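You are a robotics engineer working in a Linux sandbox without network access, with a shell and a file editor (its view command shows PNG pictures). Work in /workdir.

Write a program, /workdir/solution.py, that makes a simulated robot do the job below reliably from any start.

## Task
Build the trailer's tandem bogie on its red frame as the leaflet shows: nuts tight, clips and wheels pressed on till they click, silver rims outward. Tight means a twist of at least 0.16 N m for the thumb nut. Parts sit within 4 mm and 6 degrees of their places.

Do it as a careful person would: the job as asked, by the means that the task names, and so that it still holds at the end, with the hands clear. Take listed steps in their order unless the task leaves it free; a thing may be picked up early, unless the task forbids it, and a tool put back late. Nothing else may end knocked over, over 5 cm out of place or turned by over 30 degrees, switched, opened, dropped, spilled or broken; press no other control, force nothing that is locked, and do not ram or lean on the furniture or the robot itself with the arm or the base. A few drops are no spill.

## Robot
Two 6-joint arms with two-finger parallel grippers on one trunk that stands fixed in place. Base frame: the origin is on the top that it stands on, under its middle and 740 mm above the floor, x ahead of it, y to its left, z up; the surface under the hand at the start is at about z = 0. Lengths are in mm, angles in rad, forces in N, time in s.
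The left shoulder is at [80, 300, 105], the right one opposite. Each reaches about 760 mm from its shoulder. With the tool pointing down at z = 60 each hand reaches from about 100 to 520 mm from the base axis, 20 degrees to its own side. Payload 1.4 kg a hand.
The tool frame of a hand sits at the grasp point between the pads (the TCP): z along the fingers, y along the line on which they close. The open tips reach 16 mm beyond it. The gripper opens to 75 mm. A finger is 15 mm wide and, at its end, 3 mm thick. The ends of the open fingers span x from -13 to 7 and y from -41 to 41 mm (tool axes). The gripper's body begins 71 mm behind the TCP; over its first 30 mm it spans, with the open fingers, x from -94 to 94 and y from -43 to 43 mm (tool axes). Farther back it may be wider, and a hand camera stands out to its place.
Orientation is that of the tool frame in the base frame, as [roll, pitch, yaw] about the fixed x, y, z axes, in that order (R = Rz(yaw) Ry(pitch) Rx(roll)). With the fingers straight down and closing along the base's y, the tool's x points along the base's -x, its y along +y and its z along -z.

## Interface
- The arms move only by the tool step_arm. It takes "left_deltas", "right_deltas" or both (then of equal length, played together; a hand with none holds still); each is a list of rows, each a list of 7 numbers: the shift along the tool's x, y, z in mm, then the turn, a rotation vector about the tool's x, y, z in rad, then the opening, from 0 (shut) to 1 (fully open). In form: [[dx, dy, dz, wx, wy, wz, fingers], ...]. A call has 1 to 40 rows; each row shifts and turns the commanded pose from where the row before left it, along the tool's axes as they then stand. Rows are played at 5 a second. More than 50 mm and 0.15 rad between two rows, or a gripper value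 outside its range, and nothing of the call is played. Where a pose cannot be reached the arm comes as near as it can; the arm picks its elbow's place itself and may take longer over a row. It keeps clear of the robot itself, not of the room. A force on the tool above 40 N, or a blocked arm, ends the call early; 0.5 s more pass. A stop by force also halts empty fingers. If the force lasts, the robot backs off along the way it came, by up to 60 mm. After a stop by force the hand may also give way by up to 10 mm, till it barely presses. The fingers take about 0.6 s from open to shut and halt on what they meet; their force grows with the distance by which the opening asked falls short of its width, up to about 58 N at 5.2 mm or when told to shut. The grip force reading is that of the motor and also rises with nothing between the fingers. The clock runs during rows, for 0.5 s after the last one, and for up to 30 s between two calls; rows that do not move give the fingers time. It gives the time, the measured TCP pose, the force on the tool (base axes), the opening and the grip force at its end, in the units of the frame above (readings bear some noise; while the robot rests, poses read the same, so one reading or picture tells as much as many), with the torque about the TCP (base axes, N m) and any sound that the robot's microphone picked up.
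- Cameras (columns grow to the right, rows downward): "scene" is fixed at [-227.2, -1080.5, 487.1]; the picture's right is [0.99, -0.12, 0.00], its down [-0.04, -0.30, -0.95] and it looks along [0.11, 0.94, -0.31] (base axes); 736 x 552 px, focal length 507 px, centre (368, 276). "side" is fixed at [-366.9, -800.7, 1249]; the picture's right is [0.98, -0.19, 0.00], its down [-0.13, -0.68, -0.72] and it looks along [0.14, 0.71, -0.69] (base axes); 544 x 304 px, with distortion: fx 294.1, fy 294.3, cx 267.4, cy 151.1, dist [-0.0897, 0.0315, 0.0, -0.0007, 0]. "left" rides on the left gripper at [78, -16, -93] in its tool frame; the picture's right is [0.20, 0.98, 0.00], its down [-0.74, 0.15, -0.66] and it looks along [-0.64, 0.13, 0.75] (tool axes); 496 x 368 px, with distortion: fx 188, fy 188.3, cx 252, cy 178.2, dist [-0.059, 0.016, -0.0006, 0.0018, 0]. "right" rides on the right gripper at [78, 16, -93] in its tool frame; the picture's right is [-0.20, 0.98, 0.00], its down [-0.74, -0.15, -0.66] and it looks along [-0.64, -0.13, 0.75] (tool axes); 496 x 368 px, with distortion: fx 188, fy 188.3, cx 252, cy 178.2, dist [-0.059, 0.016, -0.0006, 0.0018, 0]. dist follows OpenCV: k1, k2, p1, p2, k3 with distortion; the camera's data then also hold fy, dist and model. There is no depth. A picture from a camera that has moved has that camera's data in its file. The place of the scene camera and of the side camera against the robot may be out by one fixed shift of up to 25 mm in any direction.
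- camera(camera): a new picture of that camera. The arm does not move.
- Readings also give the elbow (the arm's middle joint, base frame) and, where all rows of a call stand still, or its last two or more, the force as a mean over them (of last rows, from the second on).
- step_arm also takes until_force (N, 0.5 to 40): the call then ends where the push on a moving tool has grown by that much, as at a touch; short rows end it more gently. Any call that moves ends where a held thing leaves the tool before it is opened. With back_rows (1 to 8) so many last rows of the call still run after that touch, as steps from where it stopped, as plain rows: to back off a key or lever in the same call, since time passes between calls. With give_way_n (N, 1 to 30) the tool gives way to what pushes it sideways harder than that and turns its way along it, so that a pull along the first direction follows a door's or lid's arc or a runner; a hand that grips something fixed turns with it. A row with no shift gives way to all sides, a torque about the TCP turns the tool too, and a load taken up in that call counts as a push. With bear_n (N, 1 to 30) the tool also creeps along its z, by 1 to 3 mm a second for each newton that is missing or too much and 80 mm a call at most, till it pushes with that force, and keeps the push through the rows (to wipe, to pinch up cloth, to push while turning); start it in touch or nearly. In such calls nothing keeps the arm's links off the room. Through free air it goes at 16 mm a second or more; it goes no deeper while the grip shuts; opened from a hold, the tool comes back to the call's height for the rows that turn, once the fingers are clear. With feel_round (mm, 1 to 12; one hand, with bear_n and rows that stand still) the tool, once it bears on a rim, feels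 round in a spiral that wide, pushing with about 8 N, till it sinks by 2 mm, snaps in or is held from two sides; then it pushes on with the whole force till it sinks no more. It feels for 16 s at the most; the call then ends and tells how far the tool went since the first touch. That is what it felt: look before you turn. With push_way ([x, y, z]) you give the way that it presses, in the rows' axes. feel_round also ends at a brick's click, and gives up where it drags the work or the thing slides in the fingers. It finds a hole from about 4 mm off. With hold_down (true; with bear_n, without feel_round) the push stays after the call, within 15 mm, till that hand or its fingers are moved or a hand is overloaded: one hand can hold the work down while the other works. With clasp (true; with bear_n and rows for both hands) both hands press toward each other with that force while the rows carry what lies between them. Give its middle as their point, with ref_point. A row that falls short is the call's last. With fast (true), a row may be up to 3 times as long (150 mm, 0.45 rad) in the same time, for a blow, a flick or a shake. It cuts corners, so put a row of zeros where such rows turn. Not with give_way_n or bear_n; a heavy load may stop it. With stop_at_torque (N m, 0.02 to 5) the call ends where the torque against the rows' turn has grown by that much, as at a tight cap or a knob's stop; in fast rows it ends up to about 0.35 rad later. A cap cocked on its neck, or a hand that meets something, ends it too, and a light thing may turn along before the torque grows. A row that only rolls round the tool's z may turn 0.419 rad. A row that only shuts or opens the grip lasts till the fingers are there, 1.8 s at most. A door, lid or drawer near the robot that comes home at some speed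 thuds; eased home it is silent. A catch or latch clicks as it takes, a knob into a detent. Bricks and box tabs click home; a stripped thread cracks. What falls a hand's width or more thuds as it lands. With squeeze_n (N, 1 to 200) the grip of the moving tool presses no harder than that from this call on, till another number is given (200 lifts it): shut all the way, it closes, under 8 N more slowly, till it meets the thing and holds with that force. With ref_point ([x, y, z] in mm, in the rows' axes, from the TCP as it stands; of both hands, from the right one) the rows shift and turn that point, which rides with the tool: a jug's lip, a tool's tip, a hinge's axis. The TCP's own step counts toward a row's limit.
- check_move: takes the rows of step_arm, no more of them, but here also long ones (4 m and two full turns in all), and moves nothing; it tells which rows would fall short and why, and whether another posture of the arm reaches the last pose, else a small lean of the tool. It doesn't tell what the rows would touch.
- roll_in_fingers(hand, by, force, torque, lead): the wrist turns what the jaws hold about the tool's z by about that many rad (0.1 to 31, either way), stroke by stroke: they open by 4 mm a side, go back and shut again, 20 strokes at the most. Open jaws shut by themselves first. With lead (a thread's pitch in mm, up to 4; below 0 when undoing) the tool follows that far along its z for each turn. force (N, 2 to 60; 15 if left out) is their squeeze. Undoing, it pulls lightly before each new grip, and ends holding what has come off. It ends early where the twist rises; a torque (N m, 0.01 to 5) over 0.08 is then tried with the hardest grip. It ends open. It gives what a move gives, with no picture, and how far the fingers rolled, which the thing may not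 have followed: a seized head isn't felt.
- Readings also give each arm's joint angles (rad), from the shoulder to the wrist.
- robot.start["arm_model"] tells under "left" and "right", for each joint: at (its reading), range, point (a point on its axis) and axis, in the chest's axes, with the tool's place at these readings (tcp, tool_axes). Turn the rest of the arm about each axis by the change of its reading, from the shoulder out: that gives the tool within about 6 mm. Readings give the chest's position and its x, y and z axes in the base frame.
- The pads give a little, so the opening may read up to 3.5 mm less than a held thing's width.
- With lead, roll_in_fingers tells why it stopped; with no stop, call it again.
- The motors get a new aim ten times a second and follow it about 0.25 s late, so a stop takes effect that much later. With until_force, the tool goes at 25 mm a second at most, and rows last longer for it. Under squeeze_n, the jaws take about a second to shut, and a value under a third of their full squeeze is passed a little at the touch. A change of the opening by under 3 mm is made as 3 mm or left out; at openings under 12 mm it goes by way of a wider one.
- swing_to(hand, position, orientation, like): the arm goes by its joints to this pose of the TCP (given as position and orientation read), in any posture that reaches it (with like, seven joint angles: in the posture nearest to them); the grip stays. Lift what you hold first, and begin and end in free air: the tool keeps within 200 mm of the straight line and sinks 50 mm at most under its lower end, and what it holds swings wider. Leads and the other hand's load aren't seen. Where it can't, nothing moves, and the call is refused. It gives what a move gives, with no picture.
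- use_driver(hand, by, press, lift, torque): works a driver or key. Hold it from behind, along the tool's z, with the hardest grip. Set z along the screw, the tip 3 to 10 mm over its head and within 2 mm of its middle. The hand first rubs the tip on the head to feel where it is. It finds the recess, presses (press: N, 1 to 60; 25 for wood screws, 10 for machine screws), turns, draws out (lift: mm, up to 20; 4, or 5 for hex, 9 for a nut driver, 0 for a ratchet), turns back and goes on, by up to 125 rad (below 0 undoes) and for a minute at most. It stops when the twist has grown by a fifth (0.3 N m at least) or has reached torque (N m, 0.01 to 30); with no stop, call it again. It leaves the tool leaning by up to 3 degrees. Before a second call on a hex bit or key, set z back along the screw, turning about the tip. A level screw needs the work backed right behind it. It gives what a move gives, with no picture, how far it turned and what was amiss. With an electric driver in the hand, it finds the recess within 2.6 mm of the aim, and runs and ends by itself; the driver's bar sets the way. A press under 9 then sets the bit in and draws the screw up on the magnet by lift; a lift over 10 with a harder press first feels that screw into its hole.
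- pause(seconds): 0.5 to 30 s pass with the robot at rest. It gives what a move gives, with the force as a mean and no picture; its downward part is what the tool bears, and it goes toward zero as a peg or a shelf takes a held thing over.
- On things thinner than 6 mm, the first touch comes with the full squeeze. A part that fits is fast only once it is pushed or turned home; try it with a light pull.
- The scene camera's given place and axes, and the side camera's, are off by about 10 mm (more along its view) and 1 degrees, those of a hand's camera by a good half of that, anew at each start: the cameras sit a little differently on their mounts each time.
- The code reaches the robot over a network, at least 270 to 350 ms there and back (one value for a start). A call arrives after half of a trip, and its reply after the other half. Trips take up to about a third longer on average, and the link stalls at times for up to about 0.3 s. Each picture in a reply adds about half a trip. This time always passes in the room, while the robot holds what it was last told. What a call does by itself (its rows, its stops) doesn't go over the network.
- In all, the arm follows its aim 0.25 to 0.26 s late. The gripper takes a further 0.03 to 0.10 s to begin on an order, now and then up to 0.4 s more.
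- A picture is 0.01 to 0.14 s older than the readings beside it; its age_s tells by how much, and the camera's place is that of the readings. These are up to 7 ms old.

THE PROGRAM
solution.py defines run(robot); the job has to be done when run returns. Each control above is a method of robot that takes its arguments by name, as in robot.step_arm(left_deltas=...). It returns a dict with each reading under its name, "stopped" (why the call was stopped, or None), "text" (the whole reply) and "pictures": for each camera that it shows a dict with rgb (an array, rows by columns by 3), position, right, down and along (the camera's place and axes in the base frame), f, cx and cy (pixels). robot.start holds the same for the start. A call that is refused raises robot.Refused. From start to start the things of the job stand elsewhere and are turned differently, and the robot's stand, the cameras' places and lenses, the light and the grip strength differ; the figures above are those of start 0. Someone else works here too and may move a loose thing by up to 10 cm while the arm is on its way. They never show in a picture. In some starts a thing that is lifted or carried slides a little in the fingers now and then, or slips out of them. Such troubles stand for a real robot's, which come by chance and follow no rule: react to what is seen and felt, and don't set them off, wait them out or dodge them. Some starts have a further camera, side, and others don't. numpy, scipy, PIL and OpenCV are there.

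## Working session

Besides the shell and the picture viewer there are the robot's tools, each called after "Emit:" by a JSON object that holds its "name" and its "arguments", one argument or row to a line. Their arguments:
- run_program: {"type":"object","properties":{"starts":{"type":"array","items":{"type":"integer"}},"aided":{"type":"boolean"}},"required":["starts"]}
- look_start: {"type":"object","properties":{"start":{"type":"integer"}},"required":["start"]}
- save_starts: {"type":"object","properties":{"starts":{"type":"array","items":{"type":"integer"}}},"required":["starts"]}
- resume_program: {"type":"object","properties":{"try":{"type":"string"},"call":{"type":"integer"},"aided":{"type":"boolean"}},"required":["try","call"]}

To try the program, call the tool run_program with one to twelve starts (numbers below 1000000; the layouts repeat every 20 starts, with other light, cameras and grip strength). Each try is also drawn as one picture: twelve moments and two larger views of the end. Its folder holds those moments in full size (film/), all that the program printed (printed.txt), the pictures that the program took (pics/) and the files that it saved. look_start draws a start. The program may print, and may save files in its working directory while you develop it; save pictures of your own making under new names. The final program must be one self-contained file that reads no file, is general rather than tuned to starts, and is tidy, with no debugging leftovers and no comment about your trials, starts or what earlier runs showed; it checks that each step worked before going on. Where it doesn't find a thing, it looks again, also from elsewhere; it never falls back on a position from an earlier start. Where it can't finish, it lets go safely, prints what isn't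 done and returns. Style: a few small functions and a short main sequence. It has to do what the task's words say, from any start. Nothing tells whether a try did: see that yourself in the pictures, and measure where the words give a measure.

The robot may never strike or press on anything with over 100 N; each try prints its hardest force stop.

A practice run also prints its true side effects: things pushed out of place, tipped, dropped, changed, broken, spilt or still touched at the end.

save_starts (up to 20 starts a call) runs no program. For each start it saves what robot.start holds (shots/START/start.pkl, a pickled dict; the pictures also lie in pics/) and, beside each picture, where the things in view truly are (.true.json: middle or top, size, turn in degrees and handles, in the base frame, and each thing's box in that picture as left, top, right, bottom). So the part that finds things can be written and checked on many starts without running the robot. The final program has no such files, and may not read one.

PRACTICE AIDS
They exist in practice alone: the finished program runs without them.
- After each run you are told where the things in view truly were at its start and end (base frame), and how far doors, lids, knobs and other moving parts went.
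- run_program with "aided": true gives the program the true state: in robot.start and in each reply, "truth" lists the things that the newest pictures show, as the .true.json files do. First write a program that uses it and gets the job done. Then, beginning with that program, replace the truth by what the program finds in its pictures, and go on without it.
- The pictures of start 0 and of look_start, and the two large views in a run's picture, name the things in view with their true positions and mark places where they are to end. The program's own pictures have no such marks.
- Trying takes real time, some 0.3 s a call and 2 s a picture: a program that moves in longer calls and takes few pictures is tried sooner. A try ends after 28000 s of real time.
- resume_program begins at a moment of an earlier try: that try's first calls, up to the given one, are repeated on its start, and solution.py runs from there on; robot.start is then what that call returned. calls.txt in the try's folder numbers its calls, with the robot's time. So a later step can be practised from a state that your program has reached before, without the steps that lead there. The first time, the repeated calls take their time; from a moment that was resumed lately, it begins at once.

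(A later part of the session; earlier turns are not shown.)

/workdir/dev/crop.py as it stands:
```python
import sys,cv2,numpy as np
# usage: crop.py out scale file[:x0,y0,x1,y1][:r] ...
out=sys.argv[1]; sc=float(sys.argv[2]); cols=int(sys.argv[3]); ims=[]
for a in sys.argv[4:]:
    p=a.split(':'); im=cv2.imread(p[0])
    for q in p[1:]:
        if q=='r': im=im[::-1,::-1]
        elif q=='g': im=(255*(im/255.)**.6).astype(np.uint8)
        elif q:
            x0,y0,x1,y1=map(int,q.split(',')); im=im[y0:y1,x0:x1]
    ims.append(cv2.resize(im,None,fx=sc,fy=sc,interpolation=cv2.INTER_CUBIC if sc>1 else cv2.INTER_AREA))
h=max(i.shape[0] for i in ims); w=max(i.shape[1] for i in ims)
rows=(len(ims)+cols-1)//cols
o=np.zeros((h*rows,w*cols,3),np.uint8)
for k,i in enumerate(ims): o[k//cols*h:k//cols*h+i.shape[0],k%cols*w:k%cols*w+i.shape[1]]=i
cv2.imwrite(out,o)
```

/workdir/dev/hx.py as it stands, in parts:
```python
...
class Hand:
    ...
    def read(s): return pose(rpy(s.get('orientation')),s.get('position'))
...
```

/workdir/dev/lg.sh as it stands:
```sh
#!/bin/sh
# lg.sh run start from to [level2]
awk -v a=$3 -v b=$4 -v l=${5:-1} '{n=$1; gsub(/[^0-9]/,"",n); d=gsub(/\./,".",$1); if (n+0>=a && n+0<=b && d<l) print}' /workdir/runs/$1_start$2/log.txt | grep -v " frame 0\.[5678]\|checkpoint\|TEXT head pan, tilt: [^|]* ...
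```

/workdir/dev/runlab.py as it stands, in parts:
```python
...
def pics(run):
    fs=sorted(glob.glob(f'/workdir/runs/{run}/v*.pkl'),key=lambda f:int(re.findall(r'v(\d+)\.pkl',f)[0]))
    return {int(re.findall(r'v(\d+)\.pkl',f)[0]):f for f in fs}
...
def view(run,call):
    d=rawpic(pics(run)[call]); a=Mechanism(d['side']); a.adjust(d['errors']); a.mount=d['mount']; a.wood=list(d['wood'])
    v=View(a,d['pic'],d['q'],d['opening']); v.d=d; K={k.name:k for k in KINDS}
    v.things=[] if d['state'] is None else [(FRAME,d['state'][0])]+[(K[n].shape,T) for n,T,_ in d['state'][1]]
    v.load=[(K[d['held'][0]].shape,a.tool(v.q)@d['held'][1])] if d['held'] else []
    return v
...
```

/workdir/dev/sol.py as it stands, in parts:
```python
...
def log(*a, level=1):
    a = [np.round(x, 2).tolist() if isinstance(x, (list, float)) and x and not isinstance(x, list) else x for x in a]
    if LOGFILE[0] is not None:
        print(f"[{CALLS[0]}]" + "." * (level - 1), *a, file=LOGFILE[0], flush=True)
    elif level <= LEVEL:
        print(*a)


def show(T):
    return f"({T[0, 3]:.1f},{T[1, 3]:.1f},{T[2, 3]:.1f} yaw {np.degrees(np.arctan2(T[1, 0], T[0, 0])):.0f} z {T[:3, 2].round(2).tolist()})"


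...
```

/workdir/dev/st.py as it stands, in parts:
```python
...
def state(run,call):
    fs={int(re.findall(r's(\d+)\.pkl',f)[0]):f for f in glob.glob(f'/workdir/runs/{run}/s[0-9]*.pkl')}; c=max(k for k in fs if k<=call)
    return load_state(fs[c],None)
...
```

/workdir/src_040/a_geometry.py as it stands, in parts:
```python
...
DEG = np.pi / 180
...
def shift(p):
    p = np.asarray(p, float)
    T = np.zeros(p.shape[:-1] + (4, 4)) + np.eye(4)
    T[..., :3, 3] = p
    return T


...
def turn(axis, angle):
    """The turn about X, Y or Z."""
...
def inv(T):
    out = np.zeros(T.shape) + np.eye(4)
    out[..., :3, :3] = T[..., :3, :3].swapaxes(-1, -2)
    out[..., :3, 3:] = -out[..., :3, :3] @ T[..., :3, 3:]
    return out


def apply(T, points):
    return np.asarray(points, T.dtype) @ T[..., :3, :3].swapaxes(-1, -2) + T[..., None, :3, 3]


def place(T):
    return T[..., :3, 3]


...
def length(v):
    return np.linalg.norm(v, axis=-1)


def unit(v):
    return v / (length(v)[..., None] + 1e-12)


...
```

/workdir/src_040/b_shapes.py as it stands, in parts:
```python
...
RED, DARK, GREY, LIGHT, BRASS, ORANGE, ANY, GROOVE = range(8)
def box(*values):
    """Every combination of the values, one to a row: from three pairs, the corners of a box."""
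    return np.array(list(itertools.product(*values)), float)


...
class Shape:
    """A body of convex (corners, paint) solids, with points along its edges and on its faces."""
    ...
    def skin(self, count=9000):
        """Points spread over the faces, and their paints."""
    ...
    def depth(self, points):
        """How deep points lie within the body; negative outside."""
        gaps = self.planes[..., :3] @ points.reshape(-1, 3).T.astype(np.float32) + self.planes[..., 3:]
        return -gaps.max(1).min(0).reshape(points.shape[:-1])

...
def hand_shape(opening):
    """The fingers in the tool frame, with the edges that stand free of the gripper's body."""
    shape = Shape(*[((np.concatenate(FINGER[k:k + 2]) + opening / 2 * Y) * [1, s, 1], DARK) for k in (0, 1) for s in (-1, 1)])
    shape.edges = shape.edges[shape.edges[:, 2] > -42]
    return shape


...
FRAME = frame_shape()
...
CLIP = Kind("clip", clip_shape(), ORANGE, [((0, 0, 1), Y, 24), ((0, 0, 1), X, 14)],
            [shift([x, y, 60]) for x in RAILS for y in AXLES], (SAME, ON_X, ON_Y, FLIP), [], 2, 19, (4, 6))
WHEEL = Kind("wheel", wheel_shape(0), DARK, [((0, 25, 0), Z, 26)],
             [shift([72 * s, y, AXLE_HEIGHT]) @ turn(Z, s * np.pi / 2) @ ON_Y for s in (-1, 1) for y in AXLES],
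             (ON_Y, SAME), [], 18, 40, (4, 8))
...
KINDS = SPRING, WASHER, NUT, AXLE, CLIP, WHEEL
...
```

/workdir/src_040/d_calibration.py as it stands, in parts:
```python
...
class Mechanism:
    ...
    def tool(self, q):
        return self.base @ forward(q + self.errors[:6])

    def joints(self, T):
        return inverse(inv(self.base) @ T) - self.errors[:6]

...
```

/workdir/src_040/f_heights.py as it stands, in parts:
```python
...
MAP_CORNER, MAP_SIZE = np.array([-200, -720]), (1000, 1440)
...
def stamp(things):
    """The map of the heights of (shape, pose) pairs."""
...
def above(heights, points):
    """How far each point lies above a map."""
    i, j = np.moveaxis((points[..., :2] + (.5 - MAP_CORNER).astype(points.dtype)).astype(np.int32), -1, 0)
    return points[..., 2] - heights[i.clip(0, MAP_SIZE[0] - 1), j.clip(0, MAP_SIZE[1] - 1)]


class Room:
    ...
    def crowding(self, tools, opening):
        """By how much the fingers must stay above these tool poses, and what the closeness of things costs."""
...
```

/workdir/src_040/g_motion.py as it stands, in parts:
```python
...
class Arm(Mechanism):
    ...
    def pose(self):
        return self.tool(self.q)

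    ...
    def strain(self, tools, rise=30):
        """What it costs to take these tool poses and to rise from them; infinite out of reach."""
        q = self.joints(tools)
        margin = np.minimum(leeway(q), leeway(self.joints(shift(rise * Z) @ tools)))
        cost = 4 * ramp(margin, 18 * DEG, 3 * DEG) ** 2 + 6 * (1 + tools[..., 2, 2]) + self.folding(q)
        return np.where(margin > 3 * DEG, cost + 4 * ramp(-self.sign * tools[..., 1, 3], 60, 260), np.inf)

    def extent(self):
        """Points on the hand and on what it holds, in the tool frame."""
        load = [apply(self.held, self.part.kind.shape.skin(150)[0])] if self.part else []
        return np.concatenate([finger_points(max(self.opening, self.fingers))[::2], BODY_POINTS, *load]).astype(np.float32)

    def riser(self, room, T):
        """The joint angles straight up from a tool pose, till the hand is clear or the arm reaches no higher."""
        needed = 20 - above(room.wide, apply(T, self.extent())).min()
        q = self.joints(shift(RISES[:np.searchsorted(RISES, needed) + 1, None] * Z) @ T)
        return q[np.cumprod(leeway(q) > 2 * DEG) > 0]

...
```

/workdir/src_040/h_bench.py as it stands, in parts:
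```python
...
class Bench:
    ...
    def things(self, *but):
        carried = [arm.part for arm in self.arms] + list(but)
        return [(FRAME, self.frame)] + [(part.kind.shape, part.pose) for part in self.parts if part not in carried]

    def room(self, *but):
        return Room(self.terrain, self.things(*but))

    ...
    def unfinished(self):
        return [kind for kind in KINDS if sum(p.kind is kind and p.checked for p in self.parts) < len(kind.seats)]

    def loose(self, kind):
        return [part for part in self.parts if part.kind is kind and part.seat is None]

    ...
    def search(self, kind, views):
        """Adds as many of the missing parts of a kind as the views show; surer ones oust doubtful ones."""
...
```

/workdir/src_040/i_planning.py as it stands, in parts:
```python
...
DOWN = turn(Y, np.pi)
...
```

```bash
cd /workdir/dev; W=120 ./lg.sh 040 13 245 262 3 | head -22; W=120 ./lg.sh 040 13 137 142 3;  W=120 ./lg.sh 040 10 93 98 3; cat st.py; python runlab.py 040_start13 136 246 && cp v.png v2.png; python runlab.py 040_start16 728 731 740
```

```text
[245]. settle 1 [0.9 -0.2 0.4] [0.2 0.3 -0.2]
[246] hover washer 0.54 [-0. -0.5 0.2] [-0. -0. -0.] (270.4,17.8,17.0 yaw 140 z [-0.0, 0.0, -1.0])
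[247].. creep 17.1 [1.6 -1.1 0. ] [2.3, 1.7, 1.5]
[248].. creep 12.0 [1.1 0.1 0. ] [0.3, -1.9, 1.5]
[249].. creep 11.6 [1.1 0.3 0. ] [-0.5, -0.8, 8.8]
[250].. creep 10.8 [1.2 0.5 0. ] [1.9, 3.1, 12.5]
[251].. creep 10.8 [1.4 0.4 0. ] [0.2, 3.3, 14.1]
[252].. creep 10.0 [1.4 0.2 0. ] [-1.2, 1.5, 15.7]
[253].. creep 9.5 [1.4 0.2 0. ] [-1.3, -0.5, 19.1]
[254].. creep 9.0 [1.1 0.3 0. ] [-1.6, 0.2, 22.3]
[255].. creep 8.5 [1.1 0.3 0. ] [-1.8, -1.3, 24.8]
[256].. creep 7.2 [0.3 -0.7 0. ] [-1.9, 1.0, 27.7]
[257].. creep 3.2 [-0.8 -1.5 0. ] [0.0, 1.6, 31.7]
[258].. creep 2.5 [-0.6 -1.3 0. ] [-1.4, 1.0, 32.8]
[259].. creep 2.4 [-0.6 -1.3 0. ] [-1.9, 0.3, 34.8]
[260].. creep 2.4 [-0.4 -1. 0. ] [-0.7, -0.4, 34.4]
[260]. settle 0 [-0.4 -1.1 -0. ] [-0.2 -0.1 0.1]
[261] TEXT stopped in row 1 (right hand): the force on the tool passed its limit at 41 N (the readings are from after th
[262] resync [-0.1 0. 0.7] 29.57
[262] TROUBLE stopped in row 1 (right hand): the force on the tool passed its limit at 41 N (the readings are from after
[137].. creep 17.6 [0.6 -0.4 0. ] [0.1, 0.3, 1.2]
[138].. creep 9.4 [-1. -0.1 0. ] [1.3, -0.6, 1.6]
[139].. creep 5.7 [-0.5 0.1 0. ] [-0.6, 2.1, 6.3]
[140].. creep 5.8 [-0.4 0.2 0. ] [-3.0, 2.4, 13.0]
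[141].. creep 5.5 [-0.2 0.1 0. ] [-4.4, 3.9, 18.4]
[142].. creep 5.2 [0.5 0.5 0. ] [-5.0, 8.0, 22.8]
[142] TROUBLE the fingers met something
[93].. creep 17.8 [-0.4 0.9 0. ] [-0.1, 0.9, 1.3]
[94].. creep 10.1 [-1.2 -1.1 0. ] [-0.4, 0.7, 1.7]
[95].. creep 7.1 [-0.6 -0.9 0. ] [-2.8, 0.9, 6.7]
[96].. creep 6.4 [-0.3 -0.5 0. ] [-3.1, 0.3, 12.9]
[97].. creep 6.3 [0.6 -0.5 0. ] [-1.2, 1.2, 18.1]
[98].. creep 6.4 [0.5 -0.3 0. ] [-4.3, -1.3, 22.7]
[98] TROUBLE the fingers met something
from runlab import *
def state(run,call):
    fs={int(re.findall(r's(\d+)\.pkl',f)[0]):f for f in glob.glob(f'/workdir/runs/{run}/s[0-9]*.pkl')}; c=max(k for k in fs if k<=call)
    return load_state(fs[c],None)
def hmap(b,c,r=(200,220)):
    H=np.maximum(b.terrain,stamp(b.things())); im=cv2.applyColorMap(np.minimum(H.astype(int)*4,255).astype(np.uint8),cv2.COLORMAP_TURBO)
    if c is None: return im[150:950,100:1400][::-1,::-1].copy()
    i,j=(np.array(c[:2])-MAP_CORNER).astype(int); return im[i-r[0]:i+r[0],j-r[1]:j+r[1]][::-1,::-1].copy()
```

View /workdir/dev/v.png

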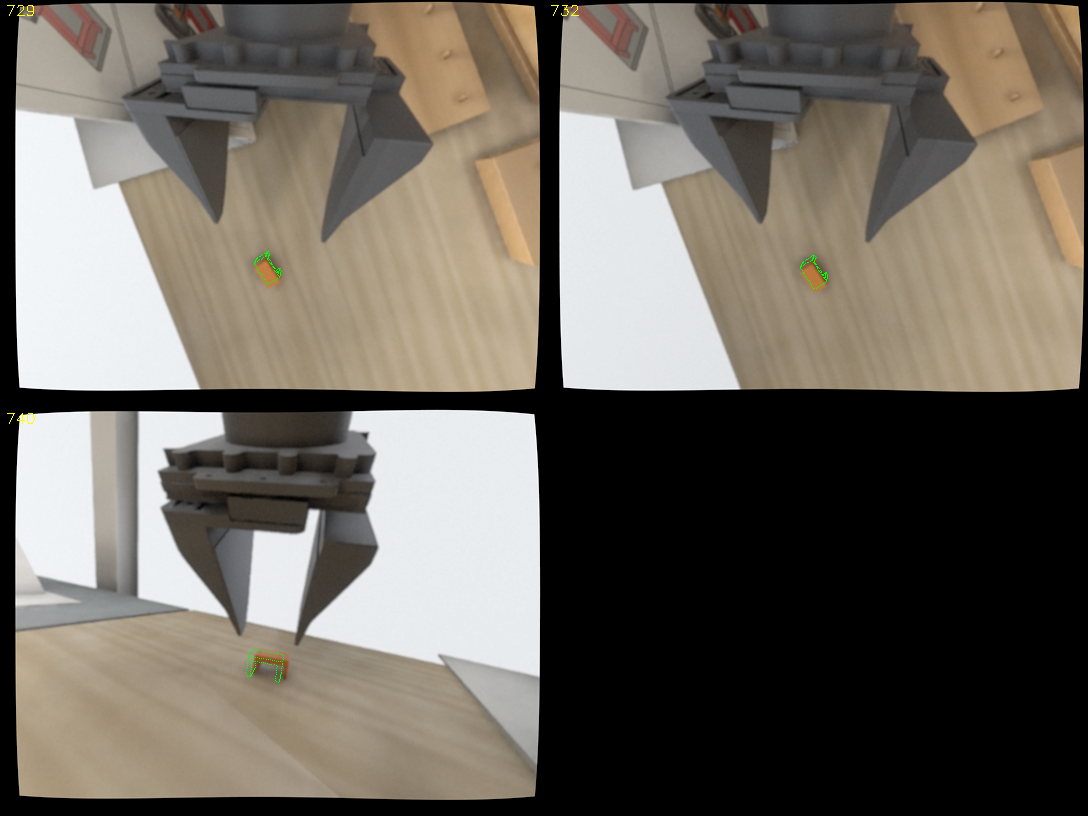

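View /workdir/dev/v2.png

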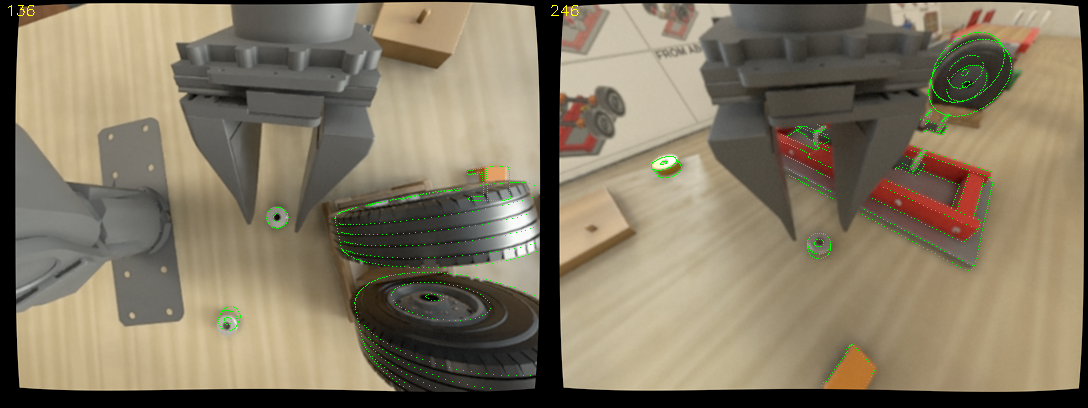

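```bash
cd /workdir/dev; cat > tr.py <<'E'
from runlab import *
run=sys.argv[1]; P=pics(run); last=None
for c in P:
    if int(sys.argv[2])<=c<=int(sys.argv[3]):
        d=pickle.load(open(P[c],'rb'))
        out=sorted((t['centre'],t['yaw'],t['tilt']) for t in d['truth'] or [] if sys.argv[4] in t['name'])
        if out!=last: print(c,d['side'],'held' if d['held'] else '',round(d['opening']),out)
        last=out
E
python tr.py 040_start13 200 280 washer;  W=175 ./lg.sh 040 13 168 245 | grep -v "resync\|^\S* frame"; python runlab.py 040_start13 246:z 246:n:z
```

```text
205 left  32 [([138.0, 197.0, 4.0], 15.0, 0), ([303.0, -41.0, 56.0], -3.0, 0)]
225 left held 16 [([267.0, 28.0, 33.0], 128.0, 1), ([303.0, -41.0, 56.0], -3.0, 0)]
240 right  75 [([270.0, 28.0, 4.0], 129.0, 0), ([303.0, -41.0, 56.0], -3.0, 0)]
267 right  75 [([273.0, 32.0, 4.0], 121.0, 0), ([301.0, -42.0, 56.0], -14.0, 0)]
[168] choose washer [[19.1, 17.3], [60.0, 60.0]] stops 190 [0. 0.] 0 1
[168] route 36 60.0
[171] route 15 21.0
[173] inspect washer left (204.8,275.8,4.5 yaw -118 z [0.0, 0.0, 1.0]) 0.84 [0.9 -0.2 -0.1]
[173] choose washer [[18.2, 14.5], [60.0, 60.0]] stops 0 [0. 0.] 0 1
[176] hover washer 0.7 [0.3 0.1 -0.1] [0. -0.1 -0. ] (206.0,280.7,17.5 yaw -103 z [-0.08, -0.33, -0.94])
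[184] gripped 0.8 15.6 [0.1 0. 0.9]
[185] route 45 75.0
[190] load 0.79 [-0. 0. -0.] [-0. 2.3 -0. ] 15.6
[201] led in washer 1 0 1.2 [0.6 -0.1 1.2] [-4.0, 2.6, 0.1] (300.4,-48.2,70.2 yaw -119 z [-0.15, -0.27, -0.95])
[205] SEATED washer 1 (0.76, [1.0, -0.0, 0.0]) (0.71, [1.0, -0.0, 6.0])
[205] choose washer [[60.0]] stops 190 [0.] 0 0
[205] slanted inf Grip(width=np.float64(23.0), mounts=False, slant=np.float64(-0.7853981633974483))
[209] inspect washer left (143.5,193.6,0.2 yaw -113 z [0.0, 0.0, 1.0]) 0.65 [0.5 0.1 -0.4]
[209] choose washer [[60.0]] stops 190 [0.] 0 0
[209] slanted inf Grip(width=np.float64(23.0), mounts=False, slant=np.float64(-0.7853981633974483))
[214] inspect washer left (143.3,193.4,1.0 yaw -113 z [0.0, 0.0, 1.0]) 0.68 [-0.2 -0.3 0.8]
[214] choose washer [[15.3]] stops 190 [0.] 0 0
[216] hover washer 0.7 [-0.1 0.4 -0.1] [-0.1 0. -0. ] (143.2,192.4,17.0 yaw 82 z [-0.0, -0.0, -1.0])
[222] gripped -0.7 15.6 [-0.4 0. 0.7]
[222] drop inf 12.2 (270.0,20.0,4.3 yaw 0 z [0.0, 0.0, 1.0]) 0.0
[225] load 0.85 [0.2 0.1 -0.2] [0. 4.7 -0. ] 15.6
[237] choose washer [[0.5]] stops 0 [0.] 0 0
[243] inspect washer right (269.6,18.5,3.5 yaw 20 z [0.0, -0.0, 1.0]) 0.7 [0.3 -1.2 -0.8]
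[243] choose washer [[0.5]] stops 0 [0.] 0 0
```

View /workdir/dev/v.png

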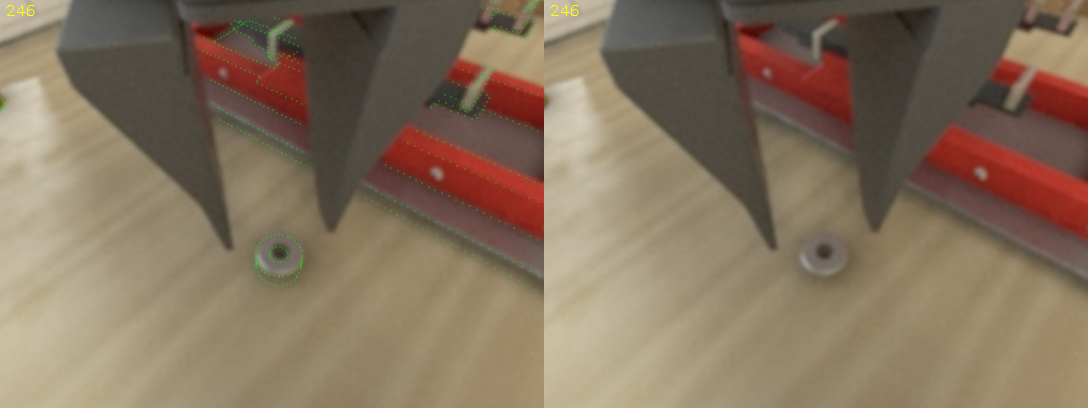

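```bash
cd /workdir/dev; sed -n '1,/^class Kind/p' ../src/b_shapes.py | sed -n '/^def finger\|^FINGER\|^PAD\|^TIP\|^BODY\|^def hand_shape/,/^$/p'; grep -n "BODY_POINTS\|^PAD\|^TIP\|WIDEST =" ../src/b_shapes.py ../src/d_calibration.py; cat > t.py <<'E'
from st import *
v=view('040_start13',246); T=v.arm.tool(v.q); b=state('040_start13',246)
T[2,3]=17+11.6
print(show(T), show(b.frame))
for sh,P in b.things():
    if length(place(P)-place(T))<150:
        pts=apply(inv(T)@P,sh.skin()[0]); d=hand_shape(32).depth(pts); k=d.argmax(); print(round(sh.radius),d[k].round(1),pts[k].round(1),apply(T,pts[k:k+1]).round(1), 'top z in tool',pts[:,2].min().round(1))
E
python t.py
```

```text
FINGER_RINGS = (16, 7, -4.4, 0, 2.8), (-11, 7.1, -28.5, .8, 7.5), (-56, 7, -68, 3.75, 26.5)
FINGER = np.array([box(x, (inner, outer), [z]) for z, *x, inner, outer in FINGER_RINGS])
FINGER_POINTS = np.concatenate([box((-1, 2, 4.5), (0, 2.8), [16]),
                                *np.linspace(FINGER[0], FINGER[1], 7), *np.linspace(FINGER[1], FINGER[2], 5)[1:]])
BODY_POINTS = np.concatenate([box(np.linspace(-94, 94, 9), np.linspace(-43, 43, 5), [-71]),
                              box((-94, 100), (-40, -20, 0, 20, 40), [-115]),
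                              lathe((40, -166), (40, -240), sides=8) - 44 * X])
PAD, TIP = np.array([1, 0, 12]), np.array([7, 0, 16])
WIDEST = 75

def finger_points(opening):
    """Points on both fingers in the tool frame, for each opening."""
    one = FINGER_POINTS + np.multiply.outer(opening, Y / 2)[..., None, :]
    return np.concatenate([one, one * [1, -1, 1]], -2)

def hand_shape(opening):
    """The fingers in the tool frame, with the edges that stand free of the gripper's body."""
    shape = Shape(*[((np.concatenate(FINGER[k:k + 2]) + opening / 2 * Y) * [1, s, 1], DARK) for k in (0, 1) for s in (-1, 1)])
    shape.edges = shape.edges[shape.edges[:, 2] > -42]
    return shape

../src/b_shapes.py:153:BODY_POINTS = np.concatenate([box(np.linspace(-94, 94, 9), np.linspace(-43, 43, 5), [-71]),
../src/b_shapes.py:156:PAD, TIP = np.array([1, 0, 12]), np.array([7, 0, 16])
../src/b_shapes.py:157:WIDEST = 75
(271.3,17.6,28.6 yaw 140 z [-0.0, 0.0, -1.0]) (299.2,-86.6,0.0 yaw 92 z [0.0, 0.0, 1.0])
137 -7.7 [-63.6 -34.4 -39.4] [[298.4 -49.7  67.6]] top z in tool -41.3
64 -49.5 [-105.6  -82.7  -23.9] [[ 299.8 -113.6   51.9]] top z in tool -34.7
64 -10.0 [-52.2 -39.1 -22.8] [[286.5 -45.9  51.1]] top z in tool -34.5
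16 -98.4 [105.6 -41.6  30. ] [[163.4  53.1  -0.8]] top z in tool 15.2
16 -59.6 [66.8 -4.4 29.2] [[216.9  57.   -0.2]] top z in tool 15.9
10 -7.4 [-56.5 -35.9 -31.7] [[291.9 -46.3  60. ]] top z in tool -32.1
10 -6.5 [ 1.9  9.3 22.4] [[275.6  26.    6.2]] top z in tool 20.0
```

```bash
cd /workdir/dev; cat > t.py <<'E'
import re,glob,numpy as np
R=[]
for f in sorted(glob.glob('/workdir/runs/04*_start*/log.txt')+glob.glob('/workdir/runs/034_start*/log.txt')):
    L=open(f).read().split('\n')
    for i,l in enumerate(L):
        m=re.match(r'\[(\d+)\] hover (.*?) [\d.]+ .*\((.*),(.*),(.*) yaw (-?\d+) z (\[.*\])\)',l)
        if not m: continue
        z=np.array(eval(m.group(7))); yaw=np.radians(float(m.group(6))); h=np.array([np.cos(yaw),np.sin(yaw)]); x=np.r_[h,-(h@z[:2])/z[2]]; x/=np.linalg.norm(x)
        cr=[]
        for l2 in L[i+1:]:
            if 'creep' in l2: cr.append((float(l2.split()[2]),eval(l2[l2.rindex('['):])[2]))
            else: break
        if cr: R.append((round(x[2],2),f.split('/')[3],int(m.group(1)),m.group(2),float(m.group(3)),float(m.group(4)),float(m.group(5)),cr[-1],len(cr)))
R.sort()
print(len(R))
for r in R:
    if r[0]>.55 or r[7][0]>2.5 or r[7][1]>14: print(*r)
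E
python t.py
```

```text
309
-0.64 034_start11 137 leaf spring 392.3 341.6 17.8 (5.9, 8.6) 6
-0.64 034_start11 152 leaf spring 399.7 345.1 17.8 (7.4, 10.8) 6
-0.64 034_start11 200 leaf spring 414.8 344.0 17.8 (-1.5, 17.2) 13
-0.64 034_start15 141 leaf spring 183.9 -75.4 17.8 (3.7, 21.2) 9
-0.5 034_start11 168 leaf spring 443.8 249.1 18.5 (8.6, 11.2) 6
-0.5 034_start11 183 leaf spring 450.8 249.4 18.4 (8.8, 10.3) 6
-0.5 034_start11 285 washer 527.1 298.6 24.8 (3.7, 8.7) 6
-0.5 034_start15 159 leaf spring 94.4 -125.0 18.4 (4.5, 15.7) 5
-0.5 034_start17 150 washer 611.8 379.5 18.4 (3.7, 1.0) 7
-0.5 040_start6 202 leaf spring 169.6 42.6 18.4 (2.5, 18.5) 16
-0.34 040_start19 178 washer 485.1 80.8 26.5 (3.1, 4.3) 7
-0.29 034_start14 133 washer 549.7 496.5 20.6 (3.4, 5.0) 6
-0.17 034_start12 214 thumb nut 257.1 65.5 18.0 (5.9, 14.0) 7
0.0 040_start13 246 washer 270.4 17.8 17.0 (2.4, 34.4) 14
0.01 040_start10 1079 clip 404.9 11.2 21.5 (10.4, 31.4) 14
0.17 040_start10 1051 clip 403.1 16.2 21.1 (10.9, 32.7) 17
0.34 040_start19 161 washer 482.5 87.2 25.1 (3.4, 7.3) 6
0.34 040_start6 324 washer 599.0 234.2 17.5 (2.6, 1.3) 7
0.35 040_start18 387 thumb nut 343.8 129.9 17.5 (3.0, 8.3) 6
0.41 040_start10 1011 clip 408.4 22.0 31.8 (5.3, 7.2) 10
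0.5 034_start15 180 leaf spring 179.2 -67.3 17.3 (11.2, 2.5) 1
0.5 040_start10 1036 clip 399.6 17.7 18.0 (25.3, 9.0) 5
0.64 040_start10 92 leaf spring 267.0 353.7 17.0 (6.4, 22.7) 6
0.64 040_start13 136 washer 207.5 283.7 16.1 (5.2, 22.8) 6
0.64 040_start13 160 washer 210.1 282.5 16.1 (5.9, 18.7) 6
```

```bash
cd /workdir/dev; cat > t.py <<'E'
from st import *
def pose_of(l):
    m=re.search(r'\(([-\d.]+),([-\d.]+),([-\d.]+) yaw (-?\d+) z (\[.*\])\)',l); z=unit(np.array(eval(m.group(5)))); yaw=float(m.group(4))*DEG
    h=np.array([np.cos(yaw),np.sin(yaw)]); x=unit(np.r_[h,-(h@z[:2])/z[2]]); T=np.eye(4); T[:3,:3]=np.c_[x,np.cross(z,x),z]; T[:3,3]=[float(m.group(k)) for k in(1,2,3)]; return T
def hull(slope,op):
    return Shape(*[((np.r_[box((7,-4.4),(0,2.8),[16]),box((7,-4.4-slope*27),(.8,7.5),[-11]),box((7,-4.4-slope*72),(3.75,26.5),[-56])][k*4:k*4+8]+op/2*Y)*[1,s,1],DARK) for k in (0,1) for s in(-1,1)])
from functools import cache
hull=cache(hull)
out=[]
for run in [f'040_start{s}' for s in (1,3,4,6,7,10,13,16,18,19)]:
    for l in open(f'/workdir/runs/{run}/log.txt'):
        w=l.split()
        if len(w)<3 or not (w[1]=='cheapest' or w[1]=='led' or w[1]=='hover'): continue
        c=int(w[0][1:-1]); T=pose_of(l); b=state(run,c); b2=b
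        if w[1]=='cheapest':
            kind=b.unfinished()[0]; op={CLIP:0,WHEEL:61}.get(kind,14)
            if kind is CLIP: T[2,3]-=4
        else:
            kind=[k for k in KINDS if k.name in l][0]; op=kind.widths[0]+14
        pts=[apply(inv(T)@P,sh.skin()[0]) for sh,P in b.things() if length(place(P)-place(T))<220 and (length(place(P)-place(T))>45 or sh is FRAME)]
        if not pts: continue
        pts=np.concatenate(pts); pts=pts[(pts[:,0]<-12)&(pts[:,2]<10)]
        if not len(pts): continue
        r=[]
        for s in (.89,1.13,1.3):
            d=hull(s,op).depth(pts); k=d.argmax(); r.append(round(d[k],1))
        out.append((r[2],run[4:],c,w[1],kind.name,r,pts[k].round().tolist()))
out.sort(reverse=True)
for o in out[:24]: print(*o[1:])
E
python t.py
```

```text
start13 246 hover washer [np.float32(-0.6), np.float32(6.9), np.float32(8.7)] [-66.0, -28.0, -43.0]
start10 1079 hover clip [np.float32(2.4), np.float32(2.4), np.float32(6.7)] [-78.0, 35.0, -49.0]
start19 658 hover clip [np.float32(5.4), np.float32(5.4), np.float32(5.4)] [-20.0, -29.0, -31.0]
start4 47 cheapest leaf spring [np.float32(0.9), np.float32(2.4), np.float32(2.9)] [-29.0, 11.0, -8.0]
start7 47 cheapest leaf spring [np.float32(-2.2), np.float32(1.9), np.float32(2.3)] [-31.0, -10.0, -8.0]
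start7 953 cheapest wheel [np.float32(-3.9), np.float32(-1.2), np.float32(0.4)] [-31.0, -32.0, -5.0]
start6 1210 cheapest wheel [np.float32(-3.7), np.float32(-1.1), np.float32(0.1)] [-31.0, 31.0, -5.0]
start16 751 hover clip [np.float32(-14.1), np.float32(-5.2), np.float32(-0.5)] [-99.0, 43.0, -56.0]
start7 768 hover clip [np.float32(-0.6), np.float32(-0.6), np.float32(-0.6)] [-35.0, 43.0, -48.0]
start7 1218 cheapest wheel [np.float32(-6.2), np.float32(-3.4), np.float32(-1.9)] [-30.0, 30.0, -1.0]
start7 794 hover clip [np.float32(-13.2), np.float32(-5.9), np.float32(-1.9)] [-68.0, 19.0, -31.0]
start6 1142 cheapest wheel [np.float32(-6.2), np.float32(-3.5), np.float32(-1.9)] [-30.0, -29.0, -1.0]
start6 1091 cheapest wheel [np.float32(-6.4), np.float32(-3.7), np.float32(-2.1)] [-30.0, 30.0, -1.0]
start3 716 hover clip [np.float32(-16.2), np.float32(-7.3), np.float32(-2.1)] [-66.0, -33.0, -29.0]
start19 906 cheapest wheel [np.float32(-6.2), np.float32(-3.3), np.float32(-2.1)] [-30.0, 30.0, -1.0]
start1 986 cheapest wheel [np.float32(-6.4), np.float32(-3.6), np.float32(-2.2)] [-30.0, 30.0, -1.0]
start3 983 cheapest wheel [np.float32(-6.5), np.float32(-3.7), np.float32(-2.3)] [-30.0, 30.0, -1.0]
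start16 948 cheapest wheel [np.float32(-6.4), np.float32(-3.6), np.float32(-2.3)] [-30.0, 30.0, -1.0]
start10 1051 hover clip [np.float32(-3.6), np.float32(-2.3), np.float32(-2.3)] [-68.0, 45.0, -49.0]
start3 530 led axle [np.float32(-7.3), np.float32(-4.6), np.float32(-3.7)] [-25.0, -9.0, 5.0]
start10 567 led axle [np.float32(-7.2), np.float32(-4.2), np.float32(-3.8)] [-28.0, -9.0, 3.0]
start3 567 led axle [np.float32(-7.5), np.float32(-4.1), np.float32(-3.9)] [-28.0, -8.0, 3.0]
start19 591 led axle [np.float32(-4.0), np.float32(-3.9), np.float32(-3.9)] [-24.0, -8.0, 5.0]
start18 605 led axle [np.float32(-6.4), np.float32(-4.1), np.float32(-4.0)] [-26.0, -8.0, 4.0]
```

```bash
cd /workdir/dev; cat > t.py <<'E'
from st import *
ims=[]
for run,c,pt in (('040_start16',722,(673,331)),('040_start7',194,(567,285))):
    b=state(run,c); H=np.maximum(b.terrain,stamp(b.things())); im=cv2.applyColorMap(H,cv2.COLORMAP_TURBO)
    cv2.circle(im,tuple(int(v) for v in (np.array(pt)-MAP_CORNER)[::-1]),8,(255,255,255),2)
    ims.append(cv2.resize(im[150:1000,100:1400][::-1,::-1].copy(),None,fx=.55,fy=.55))
cv2.imwrite('v.png',np.hstack(ims))
E
python t.py; W=200 ./lg.sh 040 16 721 724 3; grep -A3 "^\[723\]" ../runs/040_start16/log.txt | cut -c1-300; sed -n '722,724p' ../runs/040_start16/calls.txt | cut -c1-300; ls ../runs/040_start16/pics | head -3;  python - <<'E'
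import json
for t in json.load(open('/workdir/shots/16/pics/000_scene.true.json')) if False else []: print(t)
E
ls ../shots/16 ../shots/16/*
```

```text
[721] SEATED clip 1 (0.78, [1.0, 0.0, -0.0]) (0.42, [0.0, -0.0, 6.0])
[721] choose clip [[60.0, 14.2], [13.9, 60.0]] stops 0 [0. 0.] 1 0
[721]. route 0 0.0
[722] route 29 103.0
[723] TEXT stopped in row 37 (left hand): the force on the tool passed its limit at 40 N (the readings are from after the stop)
[724] resync [-0.1 0.3 -0.1] 8.41
[724] TROUBLE stopped in row 37 (left hand): the force on the tool passed its limit at 40 N (the readings are from after the stop)
[723] TEXT stopped in row 37 (left hand): the force on the tool passed its limit at 40 N (the readings are from after the stop); the commanded pose is now the measured one
[724] resync [-0.1  0.3 -0.1] 8.41
[724] TROUBLE stopped in row 37 (left hand): the force on the tool passed its limit at 40 N (the readings are from after the stop); the commanded pose is now the measured one
[726] checkpoint clip cpu 90 t 1423 at 09:32 rss 401
722 1411.4 s step_arm
723 1419.5 s step_arm
724 1420.5 s swing_to
000_left.json
000_left.png
000_right.json
../shots/16/start.pkl

../shots/16:
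pics
start.pkl

../shots/16/pics:
000_left.json
000_left.png
000_left.true.json
000_right.json
000_right.png
000_right.true.json
000_scene.json
000_scene.png
000_scene.true.json
000_side.json
000_side.png
000_side.true.json
```

View /workdir/dev/v.png

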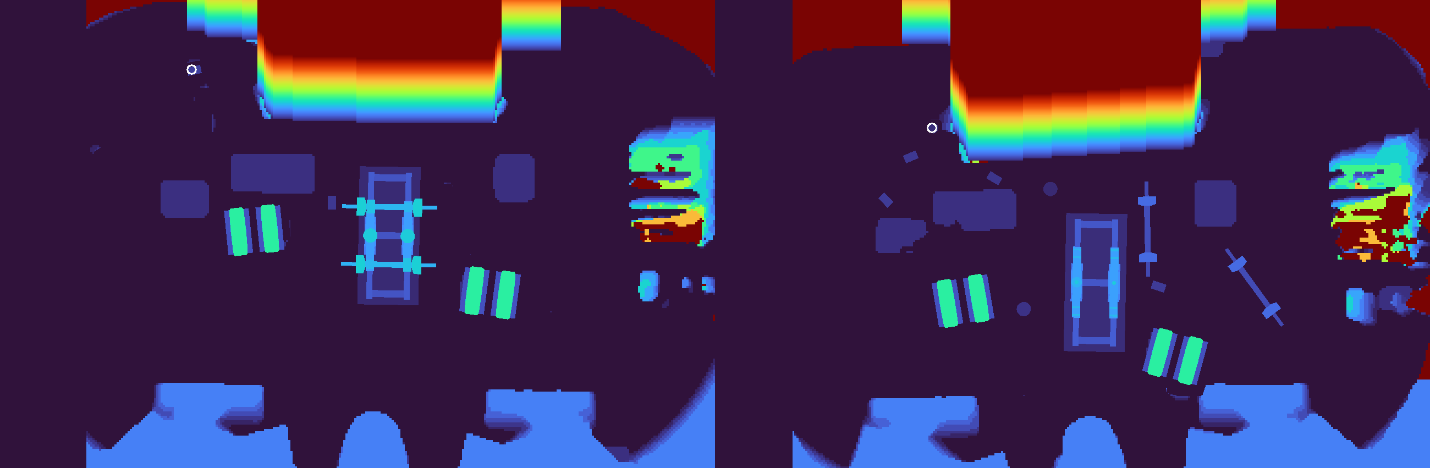

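```bash
cd /workdir/dev; cat > t.py <<'E'
from st import *
b=state('040_start16',726); a=b.arms[0]; print(show(a.pose),a.q/DEG)
pts=apply(a.pose,a.extent()); print(pts.min(0),pts.max(0))
v=view('040_start16',729); print(show(v.arm.tool(v.q)))
E
python t.py; cd ..; python dev/crop.py dev/v.png 1 2 shots/16/pics/000_scene.png shots/16/pics/000_side.png;  python - <<'E'
import json
for t in json.load(open('/workdir/shots/16/pics/000_scene.true.json')).get('things',[]) if isinstance(json.load(open('/workdir/shots/16/pics/000_scene.true.json')),dict) else json.load(open('/workdir/shots/16/pics/000_scene.true.json')):
    if 'lea' in t['name'] and 'spring' not in t['name']: print(t)
E
```

```text
(636.7,291.7,150.2 yaw 73 z [0.42, 0.58, -0.7]) [-14.32  59.48  29.98  72.73 -42.62 106.48]
[490.69  90.46 126.67] [678.01 333.88 314.37]
(638.2,272.3,64.3 yaw 60 z [0.36, 0.63, -0.69])
```

View /workdir/dev/v.png

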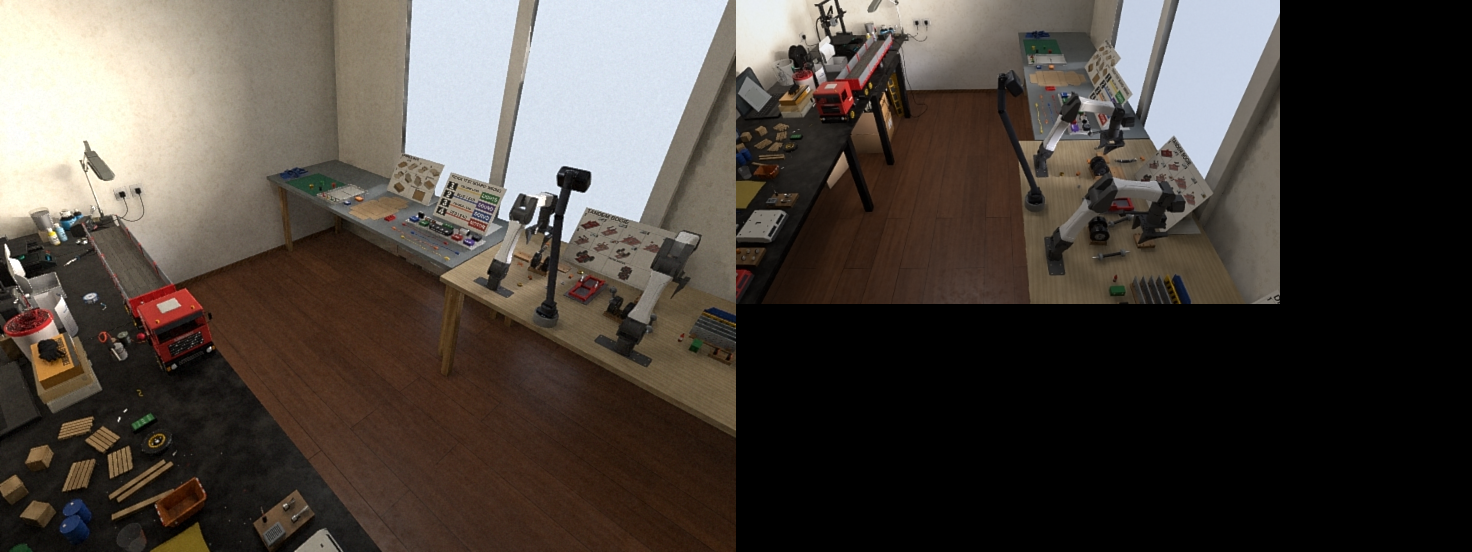

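```bash
cd /workdir/dev; cat > t.py <<'E'
from st import *
b=state('040_start16',726); a=b.arms[0]; room=b.room()
v=view('040_start16',729); T=v.arm.tool(v.q)
for P in (T,a.pose,a.tool(a.riser(room,T)[-1])):
    e=a.extent(); pts=apply(P,e); h=above(room.wide,pts); k=h.argmin(); print(show(P),h[k].round(),e[k].round(),pts[k].round(), room.crowding(P[None],61))
E
python t.py
```

```text
(638.2,272.3,64.3 yaw 60 z [0.36, 0.63, -0.69]) -95.0 [-58.  41. -45.] [638. 189.  53.] (array([0.], dtype=float32), array([63.31], dtype=float32))
(636.7,291.7,150.2 yaw 73 z [0.42, 0.58, -0.7]) 7.0 [-68.  41. -56.] [635. 194. 149.] (array([0.], dtype=float32), array([4.14], dtype=float32))
(638.2,272.3,84.3 yaw 60 z [0.36, 0.63, -0.69]) -75.0 [-58.  41. -45.] [638. 189.  73.] (array([0.], dtype=float32), array([50.31], dtype=float32))
```

```bash
cd /workdir/dev; cat > t.py <<'E'
from st import *
b=state('040_start16',722); a=b.arms[0]; room=b.room()
p=[p for p in b.loose(CLIP) if p.pose[0,3]>650][0]; point=place(p.pose); radius=CLIP.shape.radius
yaw, tilt, gap = box(np.arange(0, 360, 15) * DEG, np.arange(-30, 46, 15) * DEG, (0, 25, 60,110)).T
tools = shift(point) @ turn(Z, yaw) @ DOWN @ turn(Y, tilt) @ shift(-np.outer(gap + 45 + .6 * radius, Z) - 10 * X)
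t=shift(-12*Z)@tools; s=a.strain(t); l,c=room.crowding(t,61)
for k in np.argsort(s+c)[:12]: print(round(yaw[k]/DEG),round(tilt[k]/DEG),gap[k],s[k].round(1),l[k],c[k].round(1),show(tools[k]),(a.joints(tools[k])/DEG).round())
print(np.isfinite(s).sum())
E
python t.py; W=200 ./lg.sh 040 16 740 765 | grep -v resync
```

```text
135 45 110.0 4.6 0.0 0.0 (584.4,413.6,116.6 yaw -45 z [0.5, -0.5, -0.71]) [  28.   43.   67.   55.   41. -112.]
240 45 25.0 4.0 0.0 76.4 (640.0,271.6,56.5 yaw 60 z [0.35, 0.61, -0.71]) [-16.  67.  35.  68. -44. 109.]
240 45 0.0 4.2 0.0 94.2 (648.8,286.9,38.8 yaw 60 z [0.35, 0.61, -0.71]) [-15.  69.  37.  63. -44. 112.]
345 30 0.0 inf 0.0 134.9 (706.3,317.1,49.6 yaw 165 z [-0.48, 0.13, -0.87]) [ -0.  81.  14. 117.  -8.  14.]
345 30 25.0 inf 0.0 119.8 (718.4,313.8,71.2 yaw 165 z [-0.48, 0.13, -0.87]) [ -0.  80.  14. 118.  -7.  14.]
345 30 60.0 inf 0.0 99.1 (735.3,309.3,101.5 yaw 165 z [-0.48, 0.13, -0.87]) [ -1.  78.  14. 120.  -7.  13.]
345 30 110.0 inf 0.0 72.6 (759.4,302.8,144.8 yaw 165 z [-0.48, 0.13, -0.87]) [ -1.  75.  14. 123.  -7.  13.]
345 45 0.0 inf 0.0 155.0 (715.7,314.6,38.8 yaw 165 z [-0.68, 0.18, -0.71]) [ -1.  85.  14. 127. -10.  11.]
345 45 25.0 inf 0.0 139.7 (732.7,310.0,56.5 yaw 165 z [-0.68, 0.18, -0.71]) [ -1.  84.  14. 129. -10.  11.]
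345 45 60.0 inf 0.0 120.3 (756.6,303.6,81.3 yaw 165 z [-0.68, 0.18, -0.71]) [ -2.  83.  14. 130. -10.  11.]
345 45 110.0 inf 0.0 108.2 (790.8,294.4,116.6 yaw 165 z [-0.68, 0.18, -0.71]) [ -2.  81.  14. 132.  -9.  10.]
345 0 0.0 inf 0.0 2.5 (681.3,323.8,61.9 yaw 165 z [0.0, -0.0, -1.0]) [ 2. 73. 14. 95. -1. 18.]
3
[740] hover clip 0.23 [0.6 -0.1 0.2] [0.1 -0. -0.2] (666.6,329.2,17.8 yaw -167 z [0.63, 0.15, -0.77])
[740] TROUBLE the clip has moved
[742] choose clip [[60.0, 13.9], [21.8, 60.0]] stops 0 [0. 0.] 0 3
[747] inspect clip left (431.2,75.6,6.7 yaw -90 z [-0.0, -0.0, 1.0]) 0.63 [0.1 -0.4 1. ]
[747] choose clip [[60.0, 14.2], [21.8, 60.0]] stops 0 [0. 0.] 0 3
[751] hover clip 0.63 [-0.3 0.4 0.1] [0. 0. -1.] (431.2,76.6,19.7 yaw -90 z [0.0, 0.0, -1.0])
[757] gripped -1.4 23.2 [-0.5 0. 0.6]
[761] load 0.59 [-0.2 0.3 -0.5] [-0. 2. 0.1] 23.2
```

```bash
cd /workdir/dev; W=200 ./lg.sh 040 7 187 232 2 | grep -v "resync"; cat > t.py <<'E'
from st import *
v=view('040_start7',202); print(show(v.arm.tool(v.q)),(v.q/DEG).round(1))
E
python t.py; python runlab.py 040_start7 202
```

```text
[187] SEATED washer 1 (0.88, [-1.0, -1.0, -0.0]) (0.55, [-0.0, -0.0, 6.0])
[187] choose washer [[5.9]] stops 0 [0.] 0 0
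[187]. route 36 0.0
[191]. route 25 0.0
[193] inspect washer left (567.7,284.3,1.7 yaw -153 z [-0.0, 0.0, 1.0]) 0.9 [1.3 1.1 -3.1]
[193] choose washer [[51.9]] stops 190 [0.] 0 0
[194] route 37 156.0
[201]. settle 5 [17.5 0.8 3.1] [0.3 -4.4 0. ]
[202] hover washer 0.78 [1.5 1.1 -0.1] [-0.1 -0. -0. ] (567.5,285.3,17.0 yaw -78 z [0.0, -0.0, -1.0])
[202] TROUBLE a pose is out of reach
[204] choose washer [[60.0]] stops 190 [0.] 0 0
[204] slanted inf Grip(width=np.float64(23.0), mounts=False, slant=np.float64(-0.7853981633974483))
[205] route 38 130.0
[208]. route 8 3.0
[210] inspect washer left (568.0,283.9,3.9 yaw 176 z [-0.0, 0.0, 1.0]) 0.9 [-1.2 -1.5 2.3]
[210] choose washer [[6.2]] stops 0 [0.] 0 0
[210]. route 0 0.0
[214]. settle 3 [-0.5 -0.4 -1.2] [-0.1 0.2 0.1]
[215] hover washer 0.85 [-1. -0.5 0. ] [-0.4 -0.1 0. ] (563.5,289.2,17.8 yaw 131 z [0.42, -0.49, -0.77])
[221]. settle 2 [-1.5 -0.3 -0.5] [-0.1 0.3 0. ]
[222] gripped -0.5 15.7 [0.5 0. -0.9]
[223]. route 34 0.0
[227]. settle 2 [0.3 0.8 -1. ] [0.2 -0.1 -0. ]
[228] load 0.8 [1.6 -0. -0.5] [-0. 3.2 0. ] 15.7
[232]. settle 4 [-0.4 0.3 -0.2] [0.2 0.1 -0. ]
(594.8,285.6,60.9 yaw -79 z [0.14, 0.0, -0.99]) [  0.2  58.2  32.9  76.3  -1.4 -99.9]
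```

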